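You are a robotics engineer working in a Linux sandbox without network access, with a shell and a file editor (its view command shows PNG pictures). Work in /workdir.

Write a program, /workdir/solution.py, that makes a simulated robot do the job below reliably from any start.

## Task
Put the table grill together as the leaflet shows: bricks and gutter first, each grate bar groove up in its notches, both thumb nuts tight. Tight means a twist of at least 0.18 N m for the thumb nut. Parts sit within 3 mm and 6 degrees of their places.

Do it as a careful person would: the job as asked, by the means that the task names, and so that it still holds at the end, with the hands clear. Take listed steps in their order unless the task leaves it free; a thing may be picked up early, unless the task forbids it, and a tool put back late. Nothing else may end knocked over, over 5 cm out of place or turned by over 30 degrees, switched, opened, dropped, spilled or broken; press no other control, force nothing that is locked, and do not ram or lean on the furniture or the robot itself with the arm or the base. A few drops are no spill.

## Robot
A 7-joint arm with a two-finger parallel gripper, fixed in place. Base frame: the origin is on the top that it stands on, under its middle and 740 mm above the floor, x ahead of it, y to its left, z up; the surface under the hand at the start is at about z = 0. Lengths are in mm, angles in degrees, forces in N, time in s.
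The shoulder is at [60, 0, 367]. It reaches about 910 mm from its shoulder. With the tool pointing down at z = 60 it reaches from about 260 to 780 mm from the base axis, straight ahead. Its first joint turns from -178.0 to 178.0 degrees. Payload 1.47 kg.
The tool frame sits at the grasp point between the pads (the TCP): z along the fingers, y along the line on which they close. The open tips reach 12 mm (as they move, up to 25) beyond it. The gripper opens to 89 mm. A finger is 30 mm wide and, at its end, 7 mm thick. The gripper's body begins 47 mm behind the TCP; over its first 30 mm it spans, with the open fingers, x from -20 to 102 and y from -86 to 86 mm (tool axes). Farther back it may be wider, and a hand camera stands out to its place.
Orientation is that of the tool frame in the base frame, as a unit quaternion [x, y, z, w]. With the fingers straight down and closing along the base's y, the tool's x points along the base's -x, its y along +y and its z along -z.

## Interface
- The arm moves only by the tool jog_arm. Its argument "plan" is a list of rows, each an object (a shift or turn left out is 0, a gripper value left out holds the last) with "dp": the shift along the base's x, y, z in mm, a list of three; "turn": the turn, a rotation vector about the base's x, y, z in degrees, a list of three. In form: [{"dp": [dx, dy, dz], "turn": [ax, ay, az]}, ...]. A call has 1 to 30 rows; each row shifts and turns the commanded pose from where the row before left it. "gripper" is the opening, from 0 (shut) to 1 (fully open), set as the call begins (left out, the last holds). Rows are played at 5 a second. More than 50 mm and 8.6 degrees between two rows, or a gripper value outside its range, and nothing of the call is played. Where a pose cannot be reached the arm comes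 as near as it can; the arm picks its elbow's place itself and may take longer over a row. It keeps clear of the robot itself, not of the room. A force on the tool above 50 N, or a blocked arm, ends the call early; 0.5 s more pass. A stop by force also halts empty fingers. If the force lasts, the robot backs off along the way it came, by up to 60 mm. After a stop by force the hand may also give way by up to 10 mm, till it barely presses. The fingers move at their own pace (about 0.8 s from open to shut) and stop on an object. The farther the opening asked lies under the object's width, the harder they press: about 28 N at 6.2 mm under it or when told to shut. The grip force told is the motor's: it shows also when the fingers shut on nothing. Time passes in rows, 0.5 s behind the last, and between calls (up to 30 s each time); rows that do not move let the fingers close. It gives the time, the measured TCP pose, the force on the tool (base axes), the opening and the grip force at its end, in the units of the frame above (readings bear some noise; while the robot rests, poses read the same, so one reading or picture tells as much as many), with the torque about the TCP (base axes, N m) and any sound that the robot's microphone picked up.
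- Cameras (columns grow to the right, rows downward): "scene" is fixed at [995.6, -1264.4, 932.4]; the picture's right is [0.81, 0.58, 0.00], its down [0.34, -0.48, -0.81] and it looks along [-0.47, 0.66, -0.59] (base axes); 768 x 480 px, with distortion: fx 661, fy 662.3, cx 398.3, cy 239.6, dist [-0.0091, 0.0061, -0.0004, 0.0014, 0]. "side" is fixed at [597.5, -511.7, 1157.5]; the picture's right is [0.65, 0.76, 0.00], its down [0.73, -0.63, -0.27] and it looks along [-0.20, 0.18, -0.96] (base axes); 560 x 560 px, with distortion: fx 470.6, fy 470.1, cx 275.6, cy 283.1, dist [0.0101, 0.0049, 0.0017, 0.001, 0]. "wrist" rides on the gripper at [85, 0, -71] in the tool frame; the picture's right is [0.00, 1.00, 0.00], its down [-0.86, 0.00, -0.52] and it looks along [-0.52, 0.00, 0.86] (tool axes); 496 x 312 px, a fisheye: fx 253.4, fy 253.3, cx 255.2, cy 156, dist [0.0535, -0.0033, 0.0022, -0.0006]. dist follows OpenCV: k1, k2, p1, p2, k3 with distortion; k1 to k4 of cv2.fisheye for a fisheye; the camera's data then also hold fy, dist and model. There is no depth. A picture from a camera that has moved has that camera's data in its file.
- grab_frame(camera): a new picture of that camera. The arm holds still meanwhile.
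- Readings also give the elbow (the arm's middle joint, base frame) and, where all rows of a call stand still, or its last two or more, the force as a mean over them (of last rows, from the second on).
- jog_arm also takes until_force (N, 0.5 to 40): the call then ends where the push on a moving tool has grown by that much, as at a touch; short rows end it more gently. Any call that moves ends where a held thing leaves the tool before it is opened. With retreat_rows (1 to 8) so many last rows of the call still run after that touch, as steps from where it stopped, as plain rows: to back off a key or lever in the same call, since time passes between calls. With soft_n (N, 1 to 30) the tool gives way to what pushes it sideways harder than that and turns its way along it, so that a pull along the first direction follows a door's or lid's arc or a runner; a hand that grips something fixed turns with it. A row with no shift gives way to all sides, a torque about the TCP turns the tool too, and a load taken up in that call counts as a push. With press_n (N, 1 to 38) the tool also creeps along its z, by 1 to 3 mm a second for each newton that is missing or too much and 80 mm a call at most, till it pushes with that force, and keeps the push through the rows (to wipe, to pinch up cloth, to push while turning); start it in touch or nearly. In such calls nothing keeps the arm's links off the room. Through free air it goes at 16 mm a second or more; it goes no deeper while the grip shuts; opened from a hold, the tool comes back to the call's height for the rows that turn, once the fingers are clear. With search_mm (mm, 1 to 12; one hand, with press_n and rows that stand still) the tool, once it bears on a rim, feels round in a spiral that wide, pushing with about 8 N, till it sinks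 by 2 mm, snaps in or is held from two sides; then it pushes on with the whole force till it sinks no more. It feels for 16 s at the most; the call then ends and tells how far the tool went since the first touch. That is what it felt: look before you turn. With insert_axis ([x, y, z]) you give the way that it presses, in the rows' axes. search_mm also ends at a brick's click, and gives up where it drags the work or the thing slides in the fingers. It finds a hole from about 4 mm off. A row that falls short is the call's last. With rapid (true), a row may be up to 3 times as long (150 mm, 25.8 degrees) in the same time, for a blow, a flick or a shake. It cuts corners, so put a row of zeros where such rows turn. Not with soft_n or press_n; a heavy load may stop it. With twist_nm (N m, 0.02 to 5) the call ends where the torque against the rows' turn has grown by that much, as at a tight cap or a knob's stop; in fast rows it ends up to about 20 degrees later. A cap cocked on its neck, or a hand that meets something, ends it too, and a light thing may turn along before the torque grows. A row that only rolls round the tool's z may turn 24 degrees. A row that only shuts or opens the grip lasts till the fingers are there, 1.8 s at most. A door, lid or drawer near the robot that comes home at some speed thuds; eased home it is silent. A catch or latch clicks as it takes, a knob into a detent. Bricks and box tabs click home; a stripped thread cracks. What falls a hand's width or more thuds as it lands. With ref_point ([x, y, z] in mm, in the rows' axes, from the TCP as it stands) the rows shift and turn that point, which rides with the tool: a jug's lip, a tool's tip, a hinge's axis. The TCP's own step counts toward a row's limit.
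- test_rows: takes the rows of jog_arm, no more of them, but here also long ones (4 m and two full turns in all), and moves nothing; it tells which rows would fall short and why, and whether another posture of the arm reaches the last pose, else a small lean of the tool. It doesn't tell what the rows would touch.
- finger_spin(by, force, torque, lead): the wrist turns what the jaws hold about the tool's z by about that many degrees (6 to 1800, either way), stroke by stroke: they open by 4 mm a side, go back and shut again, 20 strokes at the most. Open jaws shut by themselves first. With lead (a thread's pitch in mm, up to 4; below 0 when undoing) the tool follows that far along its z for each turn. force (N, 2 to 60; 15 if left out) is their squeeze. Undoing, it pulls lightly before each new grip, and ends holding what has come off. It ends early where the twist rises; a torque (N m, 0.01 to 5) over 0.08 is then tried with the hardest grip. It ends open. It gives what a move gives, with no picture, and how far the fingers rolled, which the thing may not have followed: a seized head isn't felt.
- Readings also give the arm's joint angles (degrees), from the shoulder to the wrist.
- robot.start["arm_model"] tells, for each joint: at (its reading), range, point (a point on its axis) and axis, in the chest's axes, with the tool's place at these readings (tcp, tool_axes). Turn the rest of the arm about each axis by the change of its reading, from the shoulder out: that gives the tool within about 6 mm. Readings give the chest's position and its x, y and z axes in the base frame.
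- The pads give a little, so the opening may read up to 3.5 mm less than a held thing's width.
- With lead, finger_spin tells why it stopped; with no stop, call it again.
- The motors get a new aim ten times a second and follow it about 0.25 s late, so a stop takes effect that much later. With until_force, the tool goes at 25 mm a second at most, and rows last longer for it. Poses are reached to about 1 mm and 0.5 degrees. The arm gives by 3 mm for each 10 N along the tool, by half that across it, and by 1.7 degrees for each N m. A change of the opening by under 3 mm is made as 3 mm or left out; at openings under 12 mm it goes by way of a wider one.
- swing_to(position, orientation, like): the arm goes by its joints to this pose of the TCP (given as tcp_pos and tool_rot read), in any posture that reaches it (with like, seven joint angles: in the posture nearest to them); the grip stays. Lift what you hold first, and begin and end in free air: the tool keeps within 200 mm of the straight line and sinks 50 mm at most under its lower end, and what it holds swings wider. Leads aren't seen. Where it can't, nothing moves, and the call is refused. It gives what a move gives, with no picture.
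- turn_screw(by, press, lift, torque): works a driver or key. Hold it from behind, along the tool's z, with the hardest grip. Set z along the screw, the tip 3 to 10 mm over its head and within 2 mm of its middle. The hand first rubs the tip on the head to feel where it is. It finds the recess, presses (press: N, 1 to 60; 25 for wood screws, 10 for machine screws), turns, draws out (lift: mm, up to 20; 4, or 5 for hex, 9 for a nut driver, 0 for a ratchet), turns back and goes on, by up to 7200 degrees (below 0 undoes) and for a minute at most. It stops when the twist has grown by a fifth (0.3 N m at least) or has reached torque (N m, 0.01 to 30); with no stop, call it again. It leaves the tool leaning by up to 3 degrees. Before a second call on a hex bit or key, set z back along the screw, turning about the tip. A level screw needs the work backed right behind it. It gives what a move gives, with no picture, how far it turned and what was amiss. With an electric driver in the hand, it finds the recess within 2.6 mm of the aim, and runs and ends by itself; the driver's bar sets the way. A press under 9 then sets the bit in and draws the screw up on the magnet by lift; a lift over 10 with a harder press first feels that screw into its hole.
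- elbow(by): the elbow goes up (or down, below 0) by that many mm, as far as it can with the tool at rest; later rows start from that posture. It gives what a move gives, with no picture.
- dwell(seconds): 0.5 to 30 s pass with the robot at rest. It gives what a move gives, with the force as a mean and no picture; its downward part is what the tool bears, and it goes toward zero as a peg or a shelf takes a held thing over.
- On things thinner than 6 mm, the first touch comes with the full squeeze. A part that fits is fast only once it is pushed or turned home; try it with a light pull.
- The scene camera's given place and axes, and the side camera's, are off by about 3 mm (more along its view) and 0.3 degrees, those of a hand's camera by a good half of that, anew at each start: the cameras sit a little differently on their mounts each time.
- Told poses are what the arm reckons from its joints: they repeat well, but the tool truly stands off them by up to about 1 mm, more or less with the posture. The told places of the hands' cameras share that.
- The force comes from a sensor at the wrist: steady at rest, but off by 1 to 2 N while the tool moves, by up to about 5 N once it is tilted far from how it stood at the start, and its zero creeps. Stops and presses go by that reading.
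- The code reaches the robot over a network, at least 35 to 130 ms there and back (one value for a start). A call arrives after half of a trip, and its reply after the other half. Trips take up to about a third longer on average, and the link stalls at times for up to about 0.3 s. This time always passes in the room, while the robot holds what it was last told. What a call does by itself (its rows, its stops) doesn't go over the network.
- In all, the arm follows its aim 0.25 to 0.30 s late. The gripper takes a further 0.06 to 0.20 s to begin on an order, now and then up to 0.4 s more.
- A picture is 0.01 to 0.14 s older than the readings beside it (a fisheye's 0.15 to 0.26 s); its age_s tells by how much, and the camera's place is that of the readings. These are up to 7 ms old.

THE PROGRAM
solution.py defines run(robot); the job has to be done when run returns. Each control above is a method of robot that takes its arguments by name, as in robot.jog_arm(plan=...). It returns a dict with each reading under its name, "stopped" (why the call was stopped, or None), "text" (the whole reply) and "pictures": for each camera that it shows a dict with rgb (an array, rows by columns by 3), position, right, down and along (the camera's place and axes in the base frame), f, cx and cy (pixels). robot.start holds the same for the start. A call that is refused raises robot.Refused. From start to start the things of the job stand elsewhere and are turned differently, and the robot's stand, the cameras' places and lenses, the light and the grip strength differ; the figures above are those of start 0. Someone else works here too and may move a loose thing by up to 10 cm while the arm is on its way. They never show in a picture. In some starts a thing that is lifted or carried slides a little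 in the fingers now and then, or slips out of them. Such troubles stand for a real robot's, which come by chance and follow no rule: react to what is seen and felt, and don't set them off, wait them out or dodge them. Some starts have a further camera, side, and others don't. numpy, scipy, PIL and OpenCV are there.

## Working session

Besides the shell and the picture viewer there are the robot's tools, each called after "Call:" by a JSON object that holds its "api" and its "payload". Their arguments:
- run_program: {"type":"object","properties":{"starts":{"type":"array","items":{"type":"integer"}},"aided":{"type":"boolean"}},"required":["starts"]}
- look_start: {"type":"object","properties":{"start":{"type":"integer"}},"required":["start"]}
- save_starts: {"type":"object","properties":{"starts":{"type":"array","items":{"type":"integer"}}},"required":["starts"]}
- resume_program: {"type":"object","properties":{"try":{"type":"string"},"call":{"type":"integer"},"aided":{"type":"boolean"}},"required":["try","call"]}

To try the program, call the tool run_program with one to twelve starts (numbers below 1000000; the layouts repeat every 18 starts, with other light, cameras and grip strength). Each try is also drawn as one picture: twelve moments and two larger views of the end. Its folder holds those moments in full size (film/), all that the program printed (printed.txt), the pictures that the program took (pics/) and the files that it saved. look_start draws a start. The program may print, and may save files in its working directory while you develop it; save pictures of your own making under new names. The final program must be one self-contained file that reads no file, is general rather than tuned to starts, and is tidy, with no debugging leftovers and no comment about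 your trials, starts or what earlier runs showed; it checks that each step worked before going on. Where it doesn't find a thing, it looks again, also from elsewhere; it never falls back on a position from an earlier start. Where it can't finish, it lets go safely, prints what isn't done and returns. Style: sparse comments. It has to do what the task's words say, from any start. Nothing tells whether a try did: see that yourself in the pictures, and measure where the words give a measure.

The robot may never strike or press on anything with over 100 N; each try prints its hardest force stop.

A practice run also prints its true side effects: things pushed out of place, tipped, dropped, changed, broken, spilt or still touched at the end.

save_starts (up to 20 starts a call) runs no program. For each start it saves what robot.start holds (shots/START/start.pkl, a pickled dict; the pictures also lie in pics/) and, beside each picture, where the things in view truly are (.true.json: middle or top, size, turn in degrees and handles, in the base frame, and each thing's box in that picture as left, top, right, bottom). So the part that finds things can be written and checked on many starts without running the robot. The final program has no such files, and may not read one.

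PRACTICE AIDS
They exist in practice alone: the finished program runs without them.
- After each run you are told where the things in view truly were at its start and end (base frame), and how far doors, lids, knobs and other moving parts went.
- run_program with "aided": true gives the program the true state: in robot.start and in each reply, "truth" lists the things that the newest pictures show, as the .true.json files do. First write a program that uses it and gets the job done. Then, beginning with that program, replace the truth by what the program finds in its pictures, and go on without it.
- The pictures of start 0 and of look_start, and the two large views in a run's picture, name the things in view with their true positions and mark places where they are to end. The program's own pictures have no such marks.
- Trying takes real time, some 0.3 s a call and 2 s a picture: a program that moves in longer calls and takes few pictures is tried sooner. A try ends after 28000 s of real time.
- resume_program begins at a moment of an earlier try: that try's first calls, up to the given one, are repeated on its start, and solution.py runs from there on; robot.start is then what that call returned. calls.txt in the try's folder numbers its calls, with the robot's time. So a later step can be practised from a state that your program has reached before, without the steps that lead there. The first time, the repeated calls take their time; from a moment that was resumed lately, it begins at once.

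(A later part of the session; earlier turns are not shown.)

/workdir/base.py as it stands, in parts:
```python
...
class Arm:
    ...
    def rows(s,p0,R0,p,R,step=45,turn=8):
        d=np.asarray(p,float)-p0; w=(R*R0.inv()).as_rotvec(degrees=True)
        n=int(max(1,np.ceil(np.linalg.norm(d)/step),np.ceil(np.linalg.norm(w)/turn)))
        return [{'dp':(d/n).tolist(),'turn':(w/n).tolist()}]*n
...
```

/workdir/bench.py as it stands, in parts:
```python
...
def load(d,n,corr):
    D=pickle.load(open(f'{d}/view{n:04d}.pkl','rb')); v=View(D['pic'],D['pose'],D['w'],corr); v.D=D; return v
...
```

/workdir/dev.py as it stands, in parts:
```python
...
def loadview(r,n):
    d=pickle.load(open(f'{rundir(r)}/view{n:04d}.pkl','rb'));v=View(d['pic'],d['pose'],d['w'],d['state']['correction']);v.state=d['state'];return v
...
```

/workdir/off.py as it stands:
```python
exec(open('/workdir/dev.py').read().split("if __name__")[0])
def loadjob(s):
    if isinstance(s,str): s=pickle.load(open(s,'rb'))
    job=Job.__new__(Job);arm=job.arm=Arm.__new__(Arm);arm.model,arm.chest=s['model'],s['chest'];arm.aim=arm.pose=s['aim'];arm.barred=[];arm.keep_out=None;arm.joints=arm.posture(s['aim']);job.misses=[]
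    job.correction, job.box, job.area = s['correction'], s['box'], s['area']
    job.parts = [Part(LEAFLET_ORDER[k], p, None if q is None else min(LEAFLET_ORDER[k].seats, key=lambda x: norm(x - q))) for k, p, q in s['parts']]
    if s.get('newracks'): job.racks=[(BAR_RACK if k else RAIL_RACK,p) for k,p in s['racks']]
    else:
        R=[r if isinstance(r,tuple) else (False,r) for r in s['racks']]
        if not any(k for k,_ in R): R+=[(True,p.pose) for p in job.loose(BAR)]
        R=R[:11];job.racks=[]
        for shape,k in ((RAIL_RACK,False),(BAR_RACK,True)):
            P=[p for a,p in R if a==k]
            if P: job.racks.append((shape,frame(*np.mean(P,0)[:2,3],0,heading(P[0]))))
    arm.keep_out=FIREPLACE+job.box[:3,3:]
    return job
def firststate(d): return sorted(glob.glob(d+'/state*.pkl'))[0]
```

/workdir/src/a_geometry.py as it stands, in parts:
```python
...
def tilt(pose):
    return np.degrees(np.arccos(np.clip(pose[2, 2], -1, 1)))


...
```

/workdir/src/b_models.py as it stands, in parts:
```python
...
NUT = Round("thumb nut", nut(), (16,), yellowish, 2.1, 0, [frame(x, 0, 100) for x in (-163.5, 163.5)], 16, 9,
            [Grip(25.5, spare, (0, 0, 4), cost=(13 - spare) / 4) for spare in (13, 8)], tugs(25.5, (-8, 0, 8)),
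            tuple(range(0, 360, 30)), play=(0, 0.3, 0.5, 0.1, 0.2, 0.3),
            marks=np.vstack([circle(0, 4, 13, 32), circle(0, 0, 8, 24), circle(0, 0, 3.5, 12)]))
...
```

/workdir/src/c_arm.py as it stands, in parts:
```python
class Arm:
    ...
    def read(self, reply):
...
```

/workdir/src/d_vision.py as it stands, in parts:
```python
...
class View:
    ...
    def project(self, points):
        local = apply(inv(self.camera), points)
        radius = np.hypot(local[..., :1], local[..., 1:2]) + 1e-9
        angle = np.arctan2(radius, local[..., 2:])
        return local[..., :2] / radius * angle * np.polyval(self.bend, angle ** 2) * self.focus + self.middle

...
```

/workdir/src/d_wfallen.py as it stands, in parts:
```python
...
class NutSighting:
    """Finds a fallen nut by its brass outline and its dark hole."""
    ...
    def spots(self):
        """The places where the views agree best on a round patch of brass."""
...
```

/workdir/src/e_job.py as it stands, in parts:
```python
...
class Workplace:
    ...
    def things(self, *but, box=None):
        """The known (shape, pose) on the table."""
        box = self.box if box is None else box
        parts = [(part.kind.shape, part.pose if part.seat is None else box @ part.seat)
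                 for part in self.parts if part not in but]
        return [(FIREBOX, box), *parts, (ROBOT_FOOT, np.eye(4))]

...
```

Call:
{"api": "run_program", "payload": {"starts": [70,71,72,73,74,75,76,77,78,79], "aided": false}}

```text
start 70: the program ran to its end; ended at 1457 s after 721 calls; force stops 0; side effects: none; picture: runs/046_start70/film.png
truly, at the start (base frame, mm): grill firebox middle [258.0, -308.0, 58.0], turned 85.0 degrees; firebrick middle [479.0, -471.0, 11.0], turned 175.0 degrees; firebrick middle [464.0, -384.0, 11.0], turned 160.0 degrees; firebrick middle [486.0, -290.0, 11.0], turned 178.0 degrees; fat gutter middle [274.0, 100.0, 11.0], turned -172.0 degrees; notched rail middle [329.0, -67.0, 20.0], turned 179.0 degrees; notched rail middle [330.0, -22.0, 20.0], turned 179.0 degrees; wind shield middle [330.0, 23.0, 50.0], turned 179.0 degrees; grate bar middle [402.0, -619.0, 18.0], turned -180.0 degrees; grate bar middle [366.0, -619.0, 18.0], turned -180.0 degrees; grate bar middle [330.0, -620.0, 18.0], turned -180.0 degrees; grate bar middle [294.0, -620.0, 18.0], turned -180.0 degrees; grate bar middle [258.0, -620.0, 18.0], turned -180.0 degrees; grate bar middle [222.0, -620.0, 18.0], turned -180.0 degrees; grate bar middle [186.0, -621.0, 18.0], turned -180.0 degrees; grate bar middle [150.0, -621.0, 18.0], turned -180.0 degrees
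truly, at the end (base frame, mm): grill firebox middle [258.0, -308.0, 58.0], turned 85.0 degrees; firebrick middle [238.0, -307.0, 40.0], turned 85.0 degrees; firebrick middle [232.0, -385.0, 40.0], turned -95.0 degrees; firebrick middle [244.0, -228.0, 40.0], turned 85.0 degrees; fat gutter middle [353.0, -316.0, 57.0], turned 85.0 degrees; notched rail middle [303.0, -312.0, 79.0], turned 85.0 degrees; notched rail middle [213.0, -304.0, 79.0], turned 85.0 degrees; wind shield middle [150.0, -299.0, 109.0], turned 85.0 degrees; grate bar middle [250.0, -413.0, 90.0], turned 85.0 degrees; grate bar middle [252.0, -382.0, 90.0], turned 85.0 degrees; grate bar middle [255.0, -353.0, 90.0], turned 85.0 degrees; grate bar middle [258.0, -322.0, 90.0], turned 85.0 degrees; grate bar middle [258.0, -293.0, 90.0], turned -95.0 degrees; grate bar middle [263.0, -264.0, 90.0], turned -95.0 degrees; grate bar middle [264.0, -234.0, 90.0], turned -95.0 degrees; grate bar middle [266.0, -204.0, 90.0], turned -95.0 degrees
[0, 0, 0, 0, 0, 0, 0]

start 71: the program ran to its end; ended at 1629 s after 855 calls; force stops 0; side effects: none; picture: runs/046_start71/film.png
truly, at the start (base frame, mm): grill firebox middle [275.0, -308.0, 58.0], turned 95.0 degrees; firebrick middle [487.0, -475.0, 11.0], turned 173.0 degrees; firebrick middle [462.0, -384.0, 11.0], turned 170.0 degrees; firebrick middle [488.0, -284.0, 11.0], turned -173.0 degrees; fat gutter middle [303.0, 95.0, 11.0], turned 174.0 degrees; notched rail middle [293.0, -68.0, 20.0], turned -178.0 degrees; notched rail middle [291.0, -23.0, 20.0], turned -178.0 degrees; wind shield middle [290.0, 23.0, 50.0], turned -178.0 degrees; grate bar middle [398.0, -613.0, 18.0], turned -174.0 degrees;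 grate bar middle [362.0, -617.0, 18.0], turned -174.0 degrees; grate bar middle [326.0, -621.0, 18.0], turned -174.0 degrees; grate bar middle [290.0, -625.0, 18.0], turned -174.0 degrees; grate bar middle [255.0, -629.0, 18.0], turned -174.0 degrees; grate bar middle [219.0, -632.0, 18.0], turned -174.0 degrees; grate bar middle [183.0, -636.0, 18.0], turned -174.0 degrees; grate bar middle [147.0, -640.0, 18.0], turned -174.0 degrees
truly, at the end (base frame, mm): grill firebox middle [275.0, -308.0, 58.0], turned 95.0 degrees; firebrick middle [255.0, -311.0, 40.0], turned 95.0 degrees; firebrick middle [262.0, -388.0, 40.0], turned -85.0 degrees; firebrick middle [249.0, -231.0, 40.0], turned 95.0 degrees; fat gutter middle [370.0, -300.0, 57.0], turned 95.0 degrees; notched rail middle [320.0, -305.0, 79.0], turned 95.0 degrees; notched rail middle [229.0, -313.0, 79.0], turned 95.0 degrees; wind shield middle [167.0, -318.0, 109.0], turned 95.0 degrees; grate bar middle [285.0, -414.0, 90.0], turned 95.0 degrees; grate bar middle [282.0, -383.0, 90.0], turned 95.0 degrees; grate bar middle [279.0, -354.0, 90.0], turned 95.0 degrees; grate bar middle [276.0, -324.0, 90.0], turned 95.0 degrees; grate bar middle [274.0, -294.0, 90.0], turned -85.0 degrees; grate bar middle [271.0, -264.0, 90.0], turned -85.0 degrees; grate bar middle [269.0, -234.0, 90.0], turned -85.0 degrees; grate bar middle [265.0, -204.0, 90.0], turned -85.0 degrees
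[0, 0, 0, 0, 0, 0, 0]

start 72: the program ran to its end; ended at 2346 s after 1298 calls; force stops 0; side effects: none; picture: runs/046_start72/film.png
truly, at the start (base frame, mm): grill firebox middle [273.0, -298.0, 58.0], turned 85.0 degrees; firebrick middle [457.0, -461.0, 11.0], turned -177.0 degrees; firebrick middle [488.0, -374.0, 11.0], turned 174.0 degrees; firebrick middle [483.0, -288.0, 11.0], turned -179.0 degrees; fat gutter middle [235.0, 107.0, 11.0], turned -177.0 degrees; notched rail middle [314.0, -58.0, 20.0], turned 176.0 degrees; notched rail middle [317.0, -13.0, 20.0], turned 176.0 degrees; wind shield middle [320.0, 32.0, 50.0], turned 176.0 degrees; grate bar middle [483.0, -606.0, 18.0], turned -175.0 degrees; grate bar middle [447.0, -610.0, 18.0], turned -175.0 degrees; grate bar middle [412.0, -613.0, 18.0], turned -175.0 degrees; grate bar middle [376.0, -616.0, 18.0], turned -175.0 degrees; grate bar middle [340.0, -620.0, 18.0], turned -175.0 degrees; grate bar middle [304.0, -623.0, 18.0], turned -175.0 degrees; grate bar middle [268.0, -626.0, 18.0], turned -175.0 degrees; grate bar middle [232.0, -630.0, 18.0], turned -175.0 degrees
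truly, at the end (base frame, mm): grill firebox middle [273.0, -298.0, 58.0], turned 84.0 degrees; firebrick middle [253.0, -295.0, 40.0], turned 84.0 degrees; firebrick middle [245.0, -374.0, 40.0], turned -96.0 degrees; firebrick middle [260.0, -218.0, 40.0], turned 84.0 degrees; fat gutter middle [367.0, -307.0, 57.0], turned 85.0 degrees; notched rail middle [318.0, -302.0, 79.0], turned 84.0 degrees; notched rail middle [227.0, -293.0, 79.0], turned 84.0 degrees; wind shield middle [165.0, -289.0, 109.0], turned 84.0 degrees; grate bar middle [262.0, -402.0, 90.0], turned 84.0 degrees; grate bar middle [264.0, -373.0, 90.0], turned 85.0 degrees; grate bar middle [267.0, -343.0, 90.0], turned 84.0 degrees; grate bar middle [271.0, -313.0, 90.0], turned 85.0 degrees; grate bar middle [274.0, -284.0, 90.0], turned -95.0 degrees; grate bar middle [276.0, -253.0, 90.0], turned -96.0 degrees; grate bar middle [281.0, -224.0, 90.0], turned -95.0 degrees; grate bar middle [283.0, -193.0, 90.0], turned -95.0 degrees
[0, 0, 0, 0, 0, 0, 0]

start 73: the program ran to its end; ended at 1196 s after 530 calls; force stops 0; side effects: none; picture: runs/046_start73/film.png
truly, at the start (base frame, mm): grill firebox middle [288.0, -323.0, 58.0], turned 92.0 degrees; firebrick middle [485.0, -478.0, 11.0], turned -180.0 degrees; firebrick middle [466.0, -401.0, 11.0], turned -178.0 degrees; firebrick middle [488.0, -284.0, 11.0], turned -178.0 degrees; fat gutter middle [292.0, 111.0, 11.0], turned 177.0 degrees; notched rail middle [269.0, -69.0, 20.0], turned 168.0 degrees; notched rail middle [278.0, -25.0, 20.0], turned 168.0 degrees; wind shield middle [288.0, 20.0, 50.0], turned 168.0 degrees; grate bar middle [421.0, -635.0, 18.0], turned -177.0 degrees;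 grate bar middle [385.0, -637.0, 18.0], turned -177.0 degrees; grate bar middle [350.0, -639.0, 18.0], turned -177.0 degrees; grate bar middle [314.0, -641.0, 18.0], turned -177.0 degrees; grate bar middle [278.0, -643.0, 18.0], turned -177.0 degrees; grate bar middle [242.0, -645.0, 18.0], turned -177.0 degrees; grate bar middle [206.0, -646.0, 18.0], turned -177.0 degrees; grate bar middle [170.0, -648.0, 18.0], turned -177.0 degrees
truly, at the end (base frame, mm): grill firebox middle [288.0, -323.0, 58.0], turned 92.0 degrees; firebrick middle [267.0, -324.0, 40.0], turned 92.0 degrees; firebrick middle [270.0, -402.0, 40.0], turned -88.0 degrees; firebrick middle [265.0, -245.0, 40.0], turned 92.0 degrees; fat gutter middle [384.0, -319.0, 57.0], turned -88.0 degrees; notched rail middle [242.0, -325.0, 79.0], turned 92.0 degrees; notched rail middle [332.0, -321.0, 79.0], turned 92.0 degrees; wind shield middle [181.0, -327.0, 109.0], turned 92.0 degrees; grate bar middle [291.0, -428.0, 90.0], turned 92.0 degrees; grate bar middle [289.0, -398.0, 90.0], turned 92.0 degrees; grate bar middle [288.0, -368.0, 90.0], turned 92.0 degrees; grate bar middle [287.0, -338.0, 90.0], turned 92.0 degrees; grate bar middle [286.0, -308.0, 90.0], turned 92.0 degrees; grate bar middle [287.0, -278.0, 90.0], turned -88.0 degrees; grate bar middle [285.0, -248.0, 90.0], turned -88.0 degrees; grate bar middle [285.0, -218.0, 90.0], turned -88.0 degrees
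[0, 0, 0, 0, 0, 0, 0]

start 74: the program ran to its end; ended at 1411 s after 684 calls; force stops 0; side effects: none; picture: runs/046_start74/film.png
truly, at the start (base frame, mm): grill firebox middle [256.0, -311.0, 58.0], turned 85.0 degrees; firebrick middle [479.0, -464.0, 11.0], turned -171.0 degrees; firebrick middle [471.0, -371.0, 11.0], turned 169.0 degrees; firebrick middle [463.0, -285.0, 11.0], turned 168.0 degrees; fat gutter middle [268.0, 108.0, 11.0], turned -174.0 degrees; notched rail middle [302.0, -72.0, 20.0], turned -174.0 degrees; notched rail middle [297.0, -27.0, 20.0], turned -174.0 degrees; wind shield middle [292.0, 18.0, 50.0], turned -174.0 degrees; grate bar middle [476.0, -646.0, 18.0], turned 176.0 degrees; grate bar middle [440.0, -644.0, 18.0], turned 176.0 degrees; grate bar middle [405.0, -641.0, 18.0], turned 176.0 degrees; grate bar middle [369.0, -639.0, 18.0], turned 176.0 degrees; grate bar middle [333.0, -636.0, 18.0], turned 176.0 degrees; grate bar middle [297.0, -634.0, 18.0], turned 176.0 degrees; grate bar middle [261.0, -631.0, 18.0], turned 176.0 degrees; grate bar middle [225.0, -629.0, 18.0], turned 176.0 degrees
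truly, at the end (base frame, mm): grill firebox middle [256.0, -311.0, 58.0], turned 85.0 degrees; firebrick middle [236.0, -308.0, 40.0], turned -96.0 degrees; firebrick middle [229.0, -388.0, 40.0], turned -96.0 degrees; firebrick middle [243.0, -230.0, 40.0], turned 84.0 degrees; fat gutter middle [350.0, -319.0, 57.0], turned -96.0 degrees; notched rail middle [300.0, -315.0, 79.0], turned 85.0 degrees; notched rail middle [211.0, -307.0, 79.0], turned 85.0 degrees; wind shield middle [149.0, -301.0, 109.0], turned 85.0 degrees; grate bar middle [245.0, -415.0, 90.0], turned 85.0 degrees; grate bar middle [249.0, -386.0, 90.0], turned 84.0 degrees; grate bar middle [251.0, -355.0, 90.0], turned 85.0 degrees; grate bar middle [254.0, -325.0, 90.0], turned 85.0 degrees; grate bar middle [257.0, -296.0, 90.0], turned 84.0 degrees; grate bar middle [260.0, -266.0, 90.0], turned -96.0 degrees; grate bar middle [263.0, -236.0, 90.0], turned -96.0 degrees; grate bar middle [266.0, -206.0, 90.0], turned -96.0 degrees
[0, 0, 0, 0, 0, 0, 0]

start 75: the program ran to its end; ended at 1189 s after 516 calls; force stops 0; side effects: none; picture: runs/046_start75/film.png
truly, at the start (base frame, mm): grill firebox middle [243.0, -357.0, 58.0], turned 86.0 degrees; firebrick middle [451.0, -509.0, 11.0], turned -177.0 degrees; firebrick middle [482.0, -419.0, 11.0], turned 179.0 degrees; firebrick middle [435.0, -347.0, 11.0], turned 180.0 degrees; fat gutter middle [255.0, 56.0, 11.0], turned -178.0 degrees; notched rail middle [287.0, -111.0, 20.0], turned 179.0 degrees; notched rail middle [288.0, -66.0, 20.0], turned 179.0 degrees; wind shield middle [289.0, -20.0, 50.0], turned 179.0 degrees; grate bar middle [422.0, -676.0, 18.0], turned -178.0 degrees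; grate bar middle [386.0, -677.0, 18.0], turned -178.0 degrees; grate bar middle [350.0, -678.0, 18.0], turned -178.0 degrees; grate bar middle [314.0, -680.0, 18.0], turned -178.0 degrees; grate bar middle [278.0, -681.0, 18.0], turned -178.0 degrees; grate bar middle [242.0, -682.0, 18.0], turned -178.0 degrees; grate bar middle [206.0, -683.0, 18.0], turned -178.0 degrees; grate bar middle [170.0, -685.0, 18.0], turned -178.0 degrees
truly, at the end (base frame, mm): grill firebox middle [243.0, -357.0, 58.0], turned 86.0 degrees; firebrick middle [223.0, -356.0, 40.0], turned 86.0 degrees; firebrick middle [218.0, -434.0, 40.0], turned -94.0 degrees; firebrick middle [229.0, -277.0, 40.0], turned 86.0 degrees; fat gutter middle [338.0, -363.0, 57.0], turned 86.0 degrees; notched rail middle [288.0, -360.0, 79.0], turned 86.0 degrees; notched rail middle [198.0, -354.0, 79.0], turned 86.0 degrees; wind shield middle [135.0, -350.0, 109.0], turned 86.0 degrees; grate bar middle [236.0, -462.0, 90.0], turned 86.0 degrees; grate bar middle [237.0, -432.0, 90.0], turned 86.0 degrees; grate bar middle [240.0, -402.0, 90.0], turned 86.0 degrees; grate bar middle [241.0, -372.0, 90.0], turned 86.0 degrees; grate bar middle [244.0, -342.0, 90.0], turned 86.0 degrees; grate bar middle [246.0, -312.0, 90.0], turned -94.0 degrees; grate bar middle [248.0, -282.0, 90.0], turned -94.0 degrees; grate bar middle [251.0, -252.0, 90.0], turned -94.0 degrees
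[0, 0, 0, 0, 0, 0, 0]

start 76: the program ran to its end; ended at 2407 s after 1512 calls; force stops 0; side effects: none; picture: runs/046_start76/film.png
truly, at the start (base frame, mm): grill firebox middle [314.0, -294.0, 58.0], turned 95.0 degrees; firebrick middle [532.0, -466.0, 11.0], turned 178.0 degrees; firebrick middle [505.0, -376.0, 11.0], turned 168.0 degrees; firebrick middle [499.0, -281.0, 11.0], turned 175.0 degrees; fat gutter middle [338.0, 99.0, 11.0], turned -179.0 degrees; notched rail middle [362.0, -65.0, 20.0], turned -176.0 degrees; notched rail middle [359.0, -21.0, 20.0], turned -176.0 degrees; wind shield middle [356.0, 25.0, 50.0], turned -176.0 degrees; grate bar middle [520.0, -638.0, 18.0], turned 169.0 degrees; grate bar middle [485.0, -632.0, 18.0], turned 169.0 degrees; grate bar middle [449.0, -625.0, 18.0], turned 169.0 degrees; grate bar middle [414.0, -618.0, 18.0], turned 169.0 degrees; grate bar middle [379.0, -612.0, 18.0], turned 169.0 degrees; grate bar middle [343.0, -605.0, 18.0], turned 169.0 degrees; grate bar middle [308.0, -598.0, 18.0], turned 169.0 degrees; grate bar middle [272.0, -592.0, 18.0], turned 169.0 degrees
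truly, at the end (base frame, mm): grill firebox middle [314.0, -294.0, 58.0], turned 95.0 degrees; firebrick middle [294.0, -297.0, 40.0], turned 95.0 degrees; firebrick middle [300.0, -375.0, 40.0], turned -85.0 degrees; firebrick middle [288.0, -217.0, 40.0], turned 95.0 degrees; fat gutter middle [410.0, -287.0, 57.0], turned -85.0 degrees; notched rail middle [359.0, -290.0, 79.0], turned 95.0 degrees; notched rail middle [269.0, -297.0, 79.0], turned 95.0 degrees; wind shield middle [206.0, -304.0, 109.0], turned 95.0 degrees; grate bar middle [322.0, -398.0, 90.0], turned 95.0 degrees; grate bar middle [320.0, -369.0, 90.0], turned 95.0 degrees; grate bar middle [319.0, -338.0, 90.0], turned 95.0 degrees; grate bar middle [316.0, -309.0, 90.0], turned 95.0 degrees; grate bar middle [314.0, -279.0, 90.0], turned 95.0 degrees; grate bar middle [311.0, -249.0, 90.0], turned 95.0 degrees; grate bar middle [308.0, -219.0, 90.0], turned -85.0 degrees; grate bar middle [306.0, -189.0, 90.0], turned -85.0 degrees
n install
    raise Trouble(f"no {kind.name} was found")
<run_path>.Trouble: no thumb nut was found

[0, 0, 0, 0, 0, 0, 1]

start 77: the program ran to its end; ended at 1534 s after 750 calls; force stops 0; side effects: none; picture: runs/046_start77/film.png
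truly, at the start (base frame, mm): grill firebox middle [310.0, -313.0, 58.0], turned 85.0 degrees; firebrick middle [537.0, -467.0, 11.0], turned 169.0 degrees; firebrick middle [492.0, -375.0, 11.0], turned -177.0 degrees; firebrick middle [536.0, -303.0, 11.0], turned 178.0 degrees; fat gutter middle [302.0, 105.0, 11.0], turned -173.0 degrees; notched rail middle [311.0, -62.0, 20.0], turned -174.0 degrees; notched rail middle [306.0, -17.0, 20.0], turned -174.0 degrees; wind shield middle [301.0, 28.0, 50.0], turned -174.0 degrees; grate bar middle [474.0, -645.0, 18.0], turned 176.0 degrees; grate bar middle [438.0, -643.0, 18.0], turned 176.0 degrees; grate bar middle [402.0, -640.0, 18.0], turned 176.0 degrees; grate bar middle [366.0, -638.0, 18.0], turned 176.0 degrees; grate bar middle [330.0, -636.0, 18.0], turned 176.0 degrees; grate bar middle [294.0, -633.0, 18.0], turned 176.0 degrees; grate bar middle [258.0, -631.0, 18.0], turned 176.0 degrees; grate bar middle [222.0, -629.0, 18.0], turned 176.0 degrees
truly, at the end (base frame, mm): grill firebox middle [310.0, -313.0, 58.0], turned 85.0 degrees; firebrick middle [289.0, -312.0, 40.0], turned 85.0 degrees; firebrick middle [283.0, -390.0, 40.0], turned 85.0 degrees; firebrick middle [297.0, -233.0, 40.0], turned 85.0 degrees; fat gutter middle [405.0, -322.0, 57.0], turned 85.0 degrees; notched rail middle [355.0, -317.0, 79.0], turned 85.0 degrees; notched rail middle [264.0, -309.0, 79.0], turned 85.0 degrees; wind shield middle [204.0, -305.0, 109.0], turned 85.0 degrees; grate bar middle [300.0, -418.0, 90.0], turned 84.0 degrees; grate bar middle [303.0, -387.0, 90.0], turned 84.0 degrees; grate bar middle [305.0, -358.0, 90.0], turned 85.0 degrees; grate bar middle [308.0, -328.0, 90.0],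 turned 85.0 degrees; grate bar middle [312.0, -298.0, 90.0], turned 85.0 degrees; grate bar middle [314.0, -268.0, 90.0], turned -95.0 degrees; grate bar middle [317.0, -239.0, 90.0], turned -95.0 degrees; grate bar middle [320.0, -209.0, 90.0], turned -95.0 degrees
[0, 0, 0, 0, 0, 0, 0]

start 78: the program ran to its end; ended at 1596 s after 806 calls; force stops 0; side effects: none; picture: runs/046_start78/film.png
truly, at the start (base frame, mm): grill firebox middle [262.0, -315.0, 58.0], turned 88.0 degrees; firebrick middle [463.0, -481.0, 11.0], turned -175.0 degrees; firebrick middle [472.0, -376.0, 11.0], turned 164.0 degrees; firebrick middle [438.0, -289.0, 11.0], turned 179.0 degrees; fat gutter middle [266.0, 88.0, 11.0], turned -174.0 degrees; notched rail middle [294.0, -68.0, 20.0], turned 180.0 degrees; notched rail middle [295.0, -23.0, 20.0], turned 180.0 degrees; wind shield middle [295.0, 23.0, 50.0], turned 180.0 degrees; grate bar middle [453.0, -628.0, 18.0], turned -179.0 degrees; grate bar middle [417.0, -628.0, 18.0], turned -179.0 degrees; grate bar middle [381.0, -629.0, 18.0], turned -179.0 degrees; grate bar middle [345.0, -629.0, 18.0], turned -179.0 degrees; grate bar middle [309.0, -630.0, 18.0], turned -179.0 degrees; grate bar middle [273.0, -630.0, 18.0], turned -179.0 degrees; grate bar middle [238.0, -631.0, 18.0], turned -179.0 degrees; grate bar middle [202.0, -631.0, 18.0], turned -179.0 degrees
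truly, at the end (base frame, mm): grill firebox middle [262.0, -315.0, 58.0], turned 88.0 degrees; firebrick middle [241.0, -315.0, 40.0], turned -91.0 degrees; firebrick middle [239.0, -393.0, 40.0], turned -92.0 degrees; firebrick middle [243.0, -236.0, 40.0], turned 88.0 degrees; fat gutter middle [357.0, -318.0, 57.0], turned 88.0 degrees; notched rail middle [306.0, -316.0, 79.0], turned 88.0 degrees; notched rail middle [217.0, -314.0, 79.0], turned 88.0 degrees; wind shield middle [154.0, -312.0, 109.0], turned 88.0 degrees; grate bar middle [258.0, -420.0, 90.0], turned 88.0 degrees; grate bar middle [259.0, -390.0, 90.0], turned 88.0 degrees; grate bar middle [260.0, -360.0, 90.0], turned 88.0 degrees; grate bar middle [262.0, -330.0, 90.0], turned 88.0 degrees; grate bar middle [263.0, -300.0, 90.0], turned 88.0 degrees; grate bar middle [262.0, -270.0, 90.0], turned -92.0 degrees; grate bar middle [265.0, -240.0, 90.0], turned -92.0 degrees; grate bar middle [265.0, -211.0, 90.0], turned -92.0 degrees
[0, 0, 0, 0, 0, 0, 0]

start 79: the program ran to its end; ended at 4102 s after 2259 calls; force stops 0; side effects: none; picture: runs/046_start79/film.png
truly, at the start (base frame, mm): grill firebox middle [289.0, -312.0, 58.0], turned 91.0 degrees; firebrick middle [473.0, -453.0, 11.0], turned -178.0 degrees; firebrick middle [475.0, -374.0, 11.0], turned -179.0 degrees; firebrick middle [490.0, -293.0, 11.0], turned 169.0 degrees; fat gutter middle [346.0, 82.0, 11.0], turned -180.0 degrees; notched rail middle [302.0, -90.0, 20.0], turned -176.0 degrees; notched rail middle [299.0, -45.0, 20.0], turned -176.0 degrees; wind shield middle [296.0, 0.0, 50.0], turned -176.0 degrees; grate bar middle [484.0, -639.0, 18.0], turned 180.0 degrees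; grate bar middle [448.0, -639.0, 18.0], turned 180.0 degrees; grate bar middle [412.0, -639.0, 18.0], turned 180.0 degrees; grate bar middle [376.0, -639.0, 18.0], turned 180.0 degrees; grate bar middle [340.0, -638.0, 18.0], turned 180.0 degrees; grate bar middle [304.0, -638.0, 18.0], turned 180.0 degrees; grate bar middle [268.0, -638.0, 18.0], turned 180.0 degrees; grate bar middle [232.0, -637.0, 18.0], turned 180.0 degrees
truly, at the end (base frame, mm): grill firebox middle [289.0, -312.0, 58.0], turned 91.0 degrees; firebrick middle [269.0, -313.0, 40.0], turned 91.0 degrees; firebrick middle [270.0, -391.0, 40.0], turned -89.0 degrees; firebrick middle [268.0, -234.0, 40.0], turned 91.0 degrees; fat gutter middle [385.0, -312.0, 57.0], turned -89.0 degrees; notched rail middle [334.0, -311.0, 79.0], turned 91.0 degrees; notched rail middle [244.0, -312.0, 79.0], turned 91.0 degrees; wind shield middle [296.0, 0.0, 50.0], turned -176.0 degrees; grate bar middle [290.0, -417.0, 90.0], turned 90.0 degrees; grate bar middle [289.0, -387.0, 90.0], turned 91.0 degrees; grate bar middle [289.0, -357.0, 90.0], turned 91.0 degrees; grate bar middle [289.0, -327.0, 90.0], turned 91.0 degrees; grate bar middle [289.0, -297.0, 90.0], turned 91.0 degrees; grate bar middle [289.0, -267.0, 90.0], turned -88.0 degrees; grate bar middle [288.0, -237.0, 90.0], turned -88.0 degrees; grate bar middle [480.0, -11.0, 8.0], turned -178.0 degrees
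a {kind.name} could not be put in place")
<run_path>.Trouble: a grate bar could not be put in place

[0, 0, 0, 1, 1, 2, 2]
```

```bash
cd /workdir && python dr.py 046 && grep -l leant runs/046*/log.txt;  grep -h 'hardest press' runs/046*/log.txt | grep -o 'so far=[0-9]* N' | sort | uniq -c
```

```text
046_start70
  ok  <slip> 631:handle S(502,-110,12,t0)
046_start71
  ok  <slip> 58:firebrick S(468,-362,11,t0)
046_start72
  ok  <slip> 36:firebrick S(424,-474,11,t0) S D 81:firebrick S D S T S(408,-460,11,t0) T S(443,-464,11,t0)
  ok  <slip> 1213:handle S(483,61,12,t0)
046_start73

046_start74
  ok  <slip> 106:gutter S(270,105,11,t0)
  ok  <slip> 290:bar S(480,-646,20,t0)
  ok  <slip> 356:bar S(407,-642,20,t0)
  ok  <slip> 468:bar S(256,-632,19,t0)
  ok  <slip> 585:handle S(436,81,12,t0)
046_start75

046_start76
  ok  969:bar S(344,-606,20,t6)
  ok  <slip> 1352:nut s*5 S(490,-229,15,t24) s*4 z7
046_start77
  ok  <slip> 59:firebrick S(345,-345,63,t50) S T S(487,-404,11,t0)
  ok  <slip> 260:bar S(472,-645,19,t8)
046_start78
  ok  <slip> 128:gutter S(308,96,11,t0)
  ok  <slip> 570:handle S(513,-110,12,t0)
  ok  669:nut S(515,-231,8,t0) z7
046_start79
  XX  <slip> 622:bar S(197,-633,8,t180) S D s S S T S(477,-286,8,t90) T t S(466,-8,8,t90) S <slip> s*8 876:bar s*10 S s 1015:bar S s S REF REF s*3 S S s S s S s*4 S s*4 1243:bar S s S s*3 S s s S s 1360:bar s*4 S s s 1455:bar s*8 S s s 1575:bar s*4 S s s 1652:bar s*4 S s s 1741:bar S s S s*3 S s*3 1857:bar S s S s*3 S s s S s 1982:bar s s 2015:bar s*11 2147:bar s*11 END <run_path>.Trouble: a grate bar could not be put in place
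failed, ok [1, 16]
```

```bash
cd /workdir && cl() { grep -v 'LOOK\|  settle\|discover\|  search\|jog_arm 2 {}\|nutspot' | sed 's/ M=\[[^]]*\]//; s/ J=\[[^]]*\]//; s/ t=[0-9.]* jog_arm//; s/hardest.*//; s/np.float64//' | cut -c1-150; }; grep -B14 -A400 '^FELL 1352' runs/046_start76/log.txt | cl | grep -v 'swing_to\|gripper.: 0.135' | head -70; tail -c 300 runs/046_start76/log.txt
```

```text
    #1343 3 {'gripper': 0.43355855855855857} p=[304.8, -133.7, 188.5] w=38.9/0.0 F=[0.9, 0.3, -0.1] 
  refine thumb nut share 0.87 change [-0.4  -1.25  0.    0.    0.    0.  ] at [ 488.71 -218.94    0.  ] -120.00
    #1347 26 {'until_force': 8} p=[487.3, -217.9, 59.6] w=38.9/0.1 F=[1.1, 0.1, -0.1] 
  refine thumb nut share 0.65 change [ 0.09 -0.19 -0.    0.    0.    0.  ] at [ 488.51 -218.92   -0.  ] -120.00
  THERE thumb nut True
    #1350 11 {'until_force': 5} p=[487.7, -218.3, 29.5] w=38.9/0.0 F=[1.1, 0.2, -0.2] 
    #1351 3 {'gripper': 0.0} p=[487.7, -218.3, 29.6] w=26.4/27.8 F=[1.0, 0.2, 0.2] 
    #1352 4 {} p=[487.2, -217.6, 53.2] w=0.0/22.6 F=[1.0, 0.2, -0.2] stopped in row 4: the held thing left the tool; the commanded pose is 
FELL 1352 thumb nut from [ 487. -218.   24.]
SIGHT thumb nut False [1356, 1359, 1362] [ 487.1 -217.7   31.6] h -120 tilt 0 y_z -0.00 true None
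SIGHT thumb nut False [1366, 1369, 1372] [ 552.1 -105.1   31.6] h -120 tilt 0 y_z -0.00 true None
SIGHT thumb nut False [1376, 1379, 1382] [ 422.1 -105.1   31.6] h -120 tilt 0 y_z -0.00 true None
SIGHT thumb nut False [1386, 1389, 1392] [ 357.1 -217.7   31.6] h -120 tilt 0 y_z -0.00 true None
SIGHT thumb nut False [1396, 1399, 1402] [ 422.1 -330.3   31.6] h -120 tilt 0 y_z -0.00 true None
  nutsnap 0.48 [ 489.4 -228.1   16. ] h -24 tilt 40 y_z -0.00
  nutsnap 0.38 [ 491.9 -228.6   19.2] h -17 tilt 142 y_z 0.00
  nutsnap 0.48 [ 490.  -229.4   15.4] h 92 tilt 24 y_z 0.00
  nutsnap 0.47 [ 490.1 -226.    16.6] h 81 tilt 163 y_z -0.00
SIGHT thumb nut True [1406, 1409, 1412] [ 490.  -229.4   15.4] h 92 tilt 24 y_z 0.00 true None
SIGHT thumb nut False [1416, 1419, 1422] [ 490.  -229.4   15.4] h 92 tilt 24 y_z 0.00 true None
SIGHT thumb nut False [1426, 1429, 1432] [357.1   7.4  31.6] h -120 tilt 0 y_z -0.00 true None
SIGHT thumb nut False [1436, 1439, 1442] [ 227.1 -217.7   31.6] h -120 tilt 0 y_z -0.00 true None
SIGHT thumb nut False [1446, 1449, 1452] [ 357.1 -442.9   31.6] h -120 tilt 0 y_z -0.00 true None
  plan thumb nut grip 0 take psi 150 give psi 95
    #1453 3 {'gripper': 0.43355855855855857} p=[329.2, -491.0, 204.2] w=38.9/0.1 F=[0.9, 0.4, 0.1] 
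  refine thumb nut share 0.87 change [-1.19  0.52  0.   -0.    0.    0.  ] at [ 481.64 -168.36    0.  ] 150.00
    #1457 26 {'until_force': 8} p=[480.5, -167.1, 59.3] w=38.9/0.1 F=[1.2, 0.3, 0.0] 
  refine thumb nut share 0.85 change [-0.37 -0.19  0.    0.   -0.    0.  ] at [ 482.05 -168.38    0.  ] 150.00
  THERE thumb nut True
    #1460 11 {'until_force': 5} p=[480.9, -167.4, 29.9] w=38.9/0.0 F=[1.2, 0.3, 0.0] 
    #1461 3 {'gripper': 0.0} p=[480.9, -167.3, 29.9] w=26.7/28.0 F=[1.0, 0.2, -0.2] 
    #1462 4 {} p=[480.6, -167.0, 53.1] w=26.7/27.5 F=[0.9, 0.2, -0.7] 
    #1463 5 {} p=[480.6, -166.9, 184.9] w=26.7/27.7 F=[0.9, 0.1, -0.6] 
  HELD True
  refine thumb nut share 0.87 change [-0.    0.37 -0.8  -0.01 -0.02 -0.01] at [ 307.95 -459.26  161.8 ] 94.79
  INHAND thumb nut 0 lifted
  refine box share 0.63 change [ 0.47 -0.13 -0.    0.   -0.    0.  ] at [ 294.31 -296.07   -0.03] 94.68
    #1467 1 {} p=[306.8, -457.9, 166.0] w=26.7/27.7 F=[1.1, 0.3, -0.7] 
    #1468 5 {'until_force': 2} p=[307.3, -457.7, 152.2] w=26.7/27.9 F=[1.0, 0.1, -0.8] 
    #1469 30 {'until_force': 1.5} p=[307.3, -457.8, 135.8] w=26.7/27.9 F=[1.3, -0.1, -1.1] stopped in row 22: the force on the tool changed by as much
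  TRY uvz [ 0.03 -0.14  6.68] rot [-0.18 -0.15  0.11] F [-0.21 -1.29 -1.1 ] M [0.18 0.02 0.02]
  LOWER True 1
    TEXT None
    #1470 t=2260.4 finger_spin 0 {'by': 900, 'torque': 0.26, 'lead': 1} p=[307.4, -458.7, 134.5] w=40.9/0.2 F=[1.0, 0.2, -0.3]  fingers rolled=900.0 s
    #1471 1 {} p=[307.4, -458.7, 134.5] w=40.9/0.0 F=[1.2, 0.2, -0.3] 
    TEXT None
    #1472 t=2322.4 finger_spin 0 {'by': 900, 'torque': 0.26, 'lead': 1} p=[307.6, -458.3, 132.7] w=40.9/0.1 F=[1.0, 0.2, -0.3]  fingers rolled=900.0 s
    #1473 1 {} p=[307.6, -458.3, 132.7] w=40.9/0.1 F=[1.2, 0.3, -0.3] 
    TEXT the twist at the wrist rose to the torque asked for
    #1474 t=2358.8 finger_spin 0 {'by': 900, 'torque': 0.26, 'lead': 1} p=[307.8, -459.0, 132.6] w=40.3/0.0 F=[1.0, 0.1, -0.3] the twist at the wrist 
    #1475 3 {'gripper': 0.365990990990991} p=[307.8, -459.0, 132.6] w=32.3/0.0 F=[1.0, 0.3, -0.3] 
    #1476 4 {} p=[307.4, -458.5, 169.0] w=32.3/0.2 F=[1.0, 0.1, -0.3] 
    #1477 1 {} p=[307.4, -458.9, 195.3] w=32.3/0.0 F=[1.2, -0.2, 0.0] 
DONE thumb nut call 1477 real 2757
  refine thumb nut share 0.44 change [ 3.98 -0.5  -0.   -0.    0.   -0.  ] at [ 488.75 -225.04   -0.  ] -0.00
  refine thumb nut share 0.53 change [ 3.37  3.46 -0.   -0.    0.   -0.  ] at [ 488.14 -225.08   -0.  ] -0.00
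  refine thumb nut share 0.39 change [ 3.69 -2.87 -0.   -0.    0.   -0.  ] at [ 488.46 -227.41   -0.  ] -0.00
  refine thumb nut share 0.57 change [ 2.13  2.79 -0.   -0.    0.   -0.  ] at [ 488.9  -223.75   -0.  ] -0.00
  refine thumb nut share 0.45 change [ 1.62  1.13 -0.   -0.    0.   -0.  ] at [ 489.53 -225.41   -0.  ] -0.00
  refine thumb nut share 0.43 change [ 0.56  1.88  0.   -0.   -0.   -0.  ] at [ 486.46 -226.67    0.  ] -0.00
  refine thumb nut share 0.43 change [ 2.94 -0.33 -0.   -0.    0.   -0.  ] at [ 487.71 -224.87   -0.  ] -0.00
Traceback (most recent call last):
  File "solution.py", line 2066, in run
    try: job.install(kind)
         ~~~~~~~~~~~^^^^^^
  File "solution.py", line 1913, in g
    r = f(*a, **k)
  File "solution.py", line 1865, in install
    raise Trouble(f"no {kind.name} was found")
<run_path>.Trouble: no thumb nut was found
File "solution.py", line 1913, in g
    r = f(*a, **k)
  File "solution.py", line 1865, in install
    raise Trouble(f"no {kind.name} was found")
<run_path>.Trouble: no thumb nut was found

    #1512 t=2406.5 jog_arm 3 {} p=[294.3, -580.9, 250.0] w=32.3/0.2 F=[1.4, -0.4, -0.2] M=[0.04, 0.2, -0.05] 
```

View /workdir/runs/046_start76/film.png

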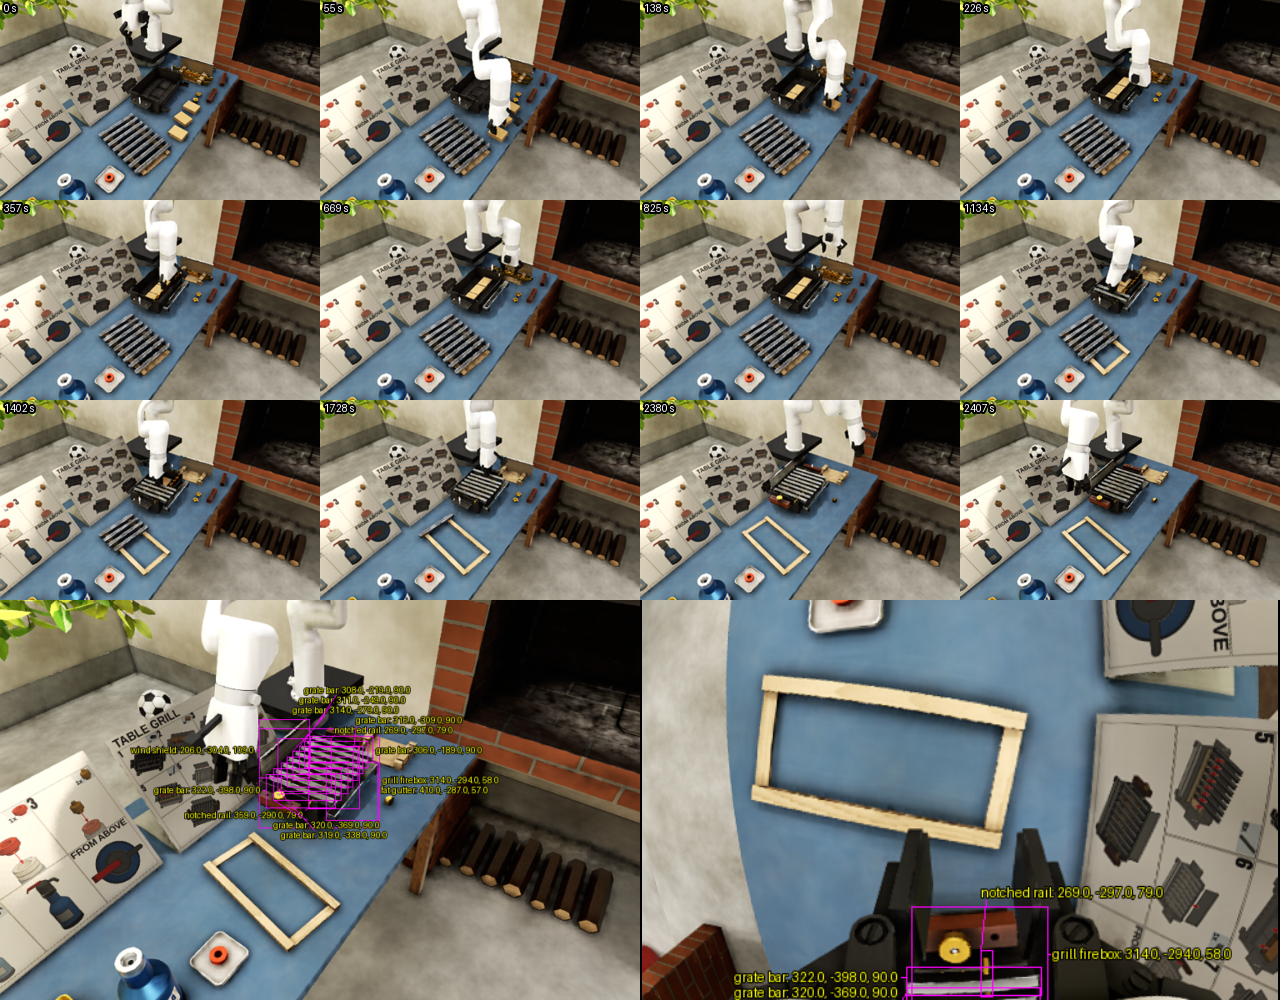

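```bash
cd /workdir && cat > nv.py <<'E'
exec(open('/workdir/off.py').read())
r='046_start76';rows=[]
for n in (1362,1422):
    d=pickle.load(open(f'runs/{r}/drop{n:04d}.pkl','rb'));V=[loadview(r,k) for k in d['views']]
    job=loadjob(V[0].state);part=job.parts[d['part']]
    S=NutSighting(V,NUT,d['fell'],job.things(part)+job.racks)
    print([(round(s,2),m[:3,3].round().tolist(),round(tilt(m))) for s,m in map(S.settle,S.spots())][:4])
    row=[]
    for v,l in zip(V,S.layers):
        x,y=v.project(np.array([[489,-226,12.]]))[0].round().astype(int)
        row+=[cv2.resize(im[y-25:y+25,x-25:x+25],None,fx=5,fy=5,interpolation=cv2.INTER_CUBIC) for im in (v.image[...,::-1].astype(np.uint8),np.dstack([l[...,0]*255]*3).astype(np.uint8))]
    rows.append(np.hstack(row))
cv2.imwrite('v/a.png',np.vstack(rows))
E
rm -f v/a.png; python nv.py; grep -c TRY runs/046_start76/log.txt; grep 'LOWER\|^DONE' runs/046_start76/log.txt | tr '\n' ';' | sed 's/real [0-9]*//g' | cut -c1-900
```

```text
[(np.float32(0.65), [490.0, -225.0, 17.0], 81), (np.float32(0.48), [353.0, -224.0, 91.0], 62), (np.float32(0.44), [342.0, -171.0, 100.0], 91), (np.float32(0.46), [343.0, -205.0, 94.0], 78)]
[(np.float32(0.67), [490.0, -226.0, 19.0], 78), (np.float32(0.46), [357.0, -164.0, 88.0], 96), (np.float32(0.45), [344.0, -194.0, 93.0], 67), (np.float32(0.67), [489.0, -225.0, 16.0], 103)]
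309
  LOWER True 1;DONE firebrick call 47 ;  LOWER True 1;DONE firebrick call 70 ;  LOWER True 1;DONE firebrick call 93 ;  LOWER True 14;DONE fat gutter call 154 ;  LOWER False 68;  LOWER False 62;  LOWER True 1;DONE notched rail call 585 ;  LOWER True 1;DONE notched rail call 618 ;  LOWER True 14;DONE grate bar call 679 ;  LOWER False 53;  LOWER True 1;  LOWER True 2;DONE grate bar call 886 ;  LOWER True 3;DONE grate bar call 914 ;  LOWER True 3;DONE grate bar call 942 ;  LOWER True 1;DONE grate bar call 965 ;  LOWER True 3;DONE grate bar call 1007 ;  LOWER True 59;DONE grate bar call 1202 ;  LOWER True 12;DONE grate bar call 1257 ;  LOWER True 5;DONE wind shield call 1292 ;  LOWER True 1;DONE handle call 1316 ;  LOWER True 2;DONE handle call 1342 ;  LOWER True 1;DONE thumb nut call 1477 ;
```

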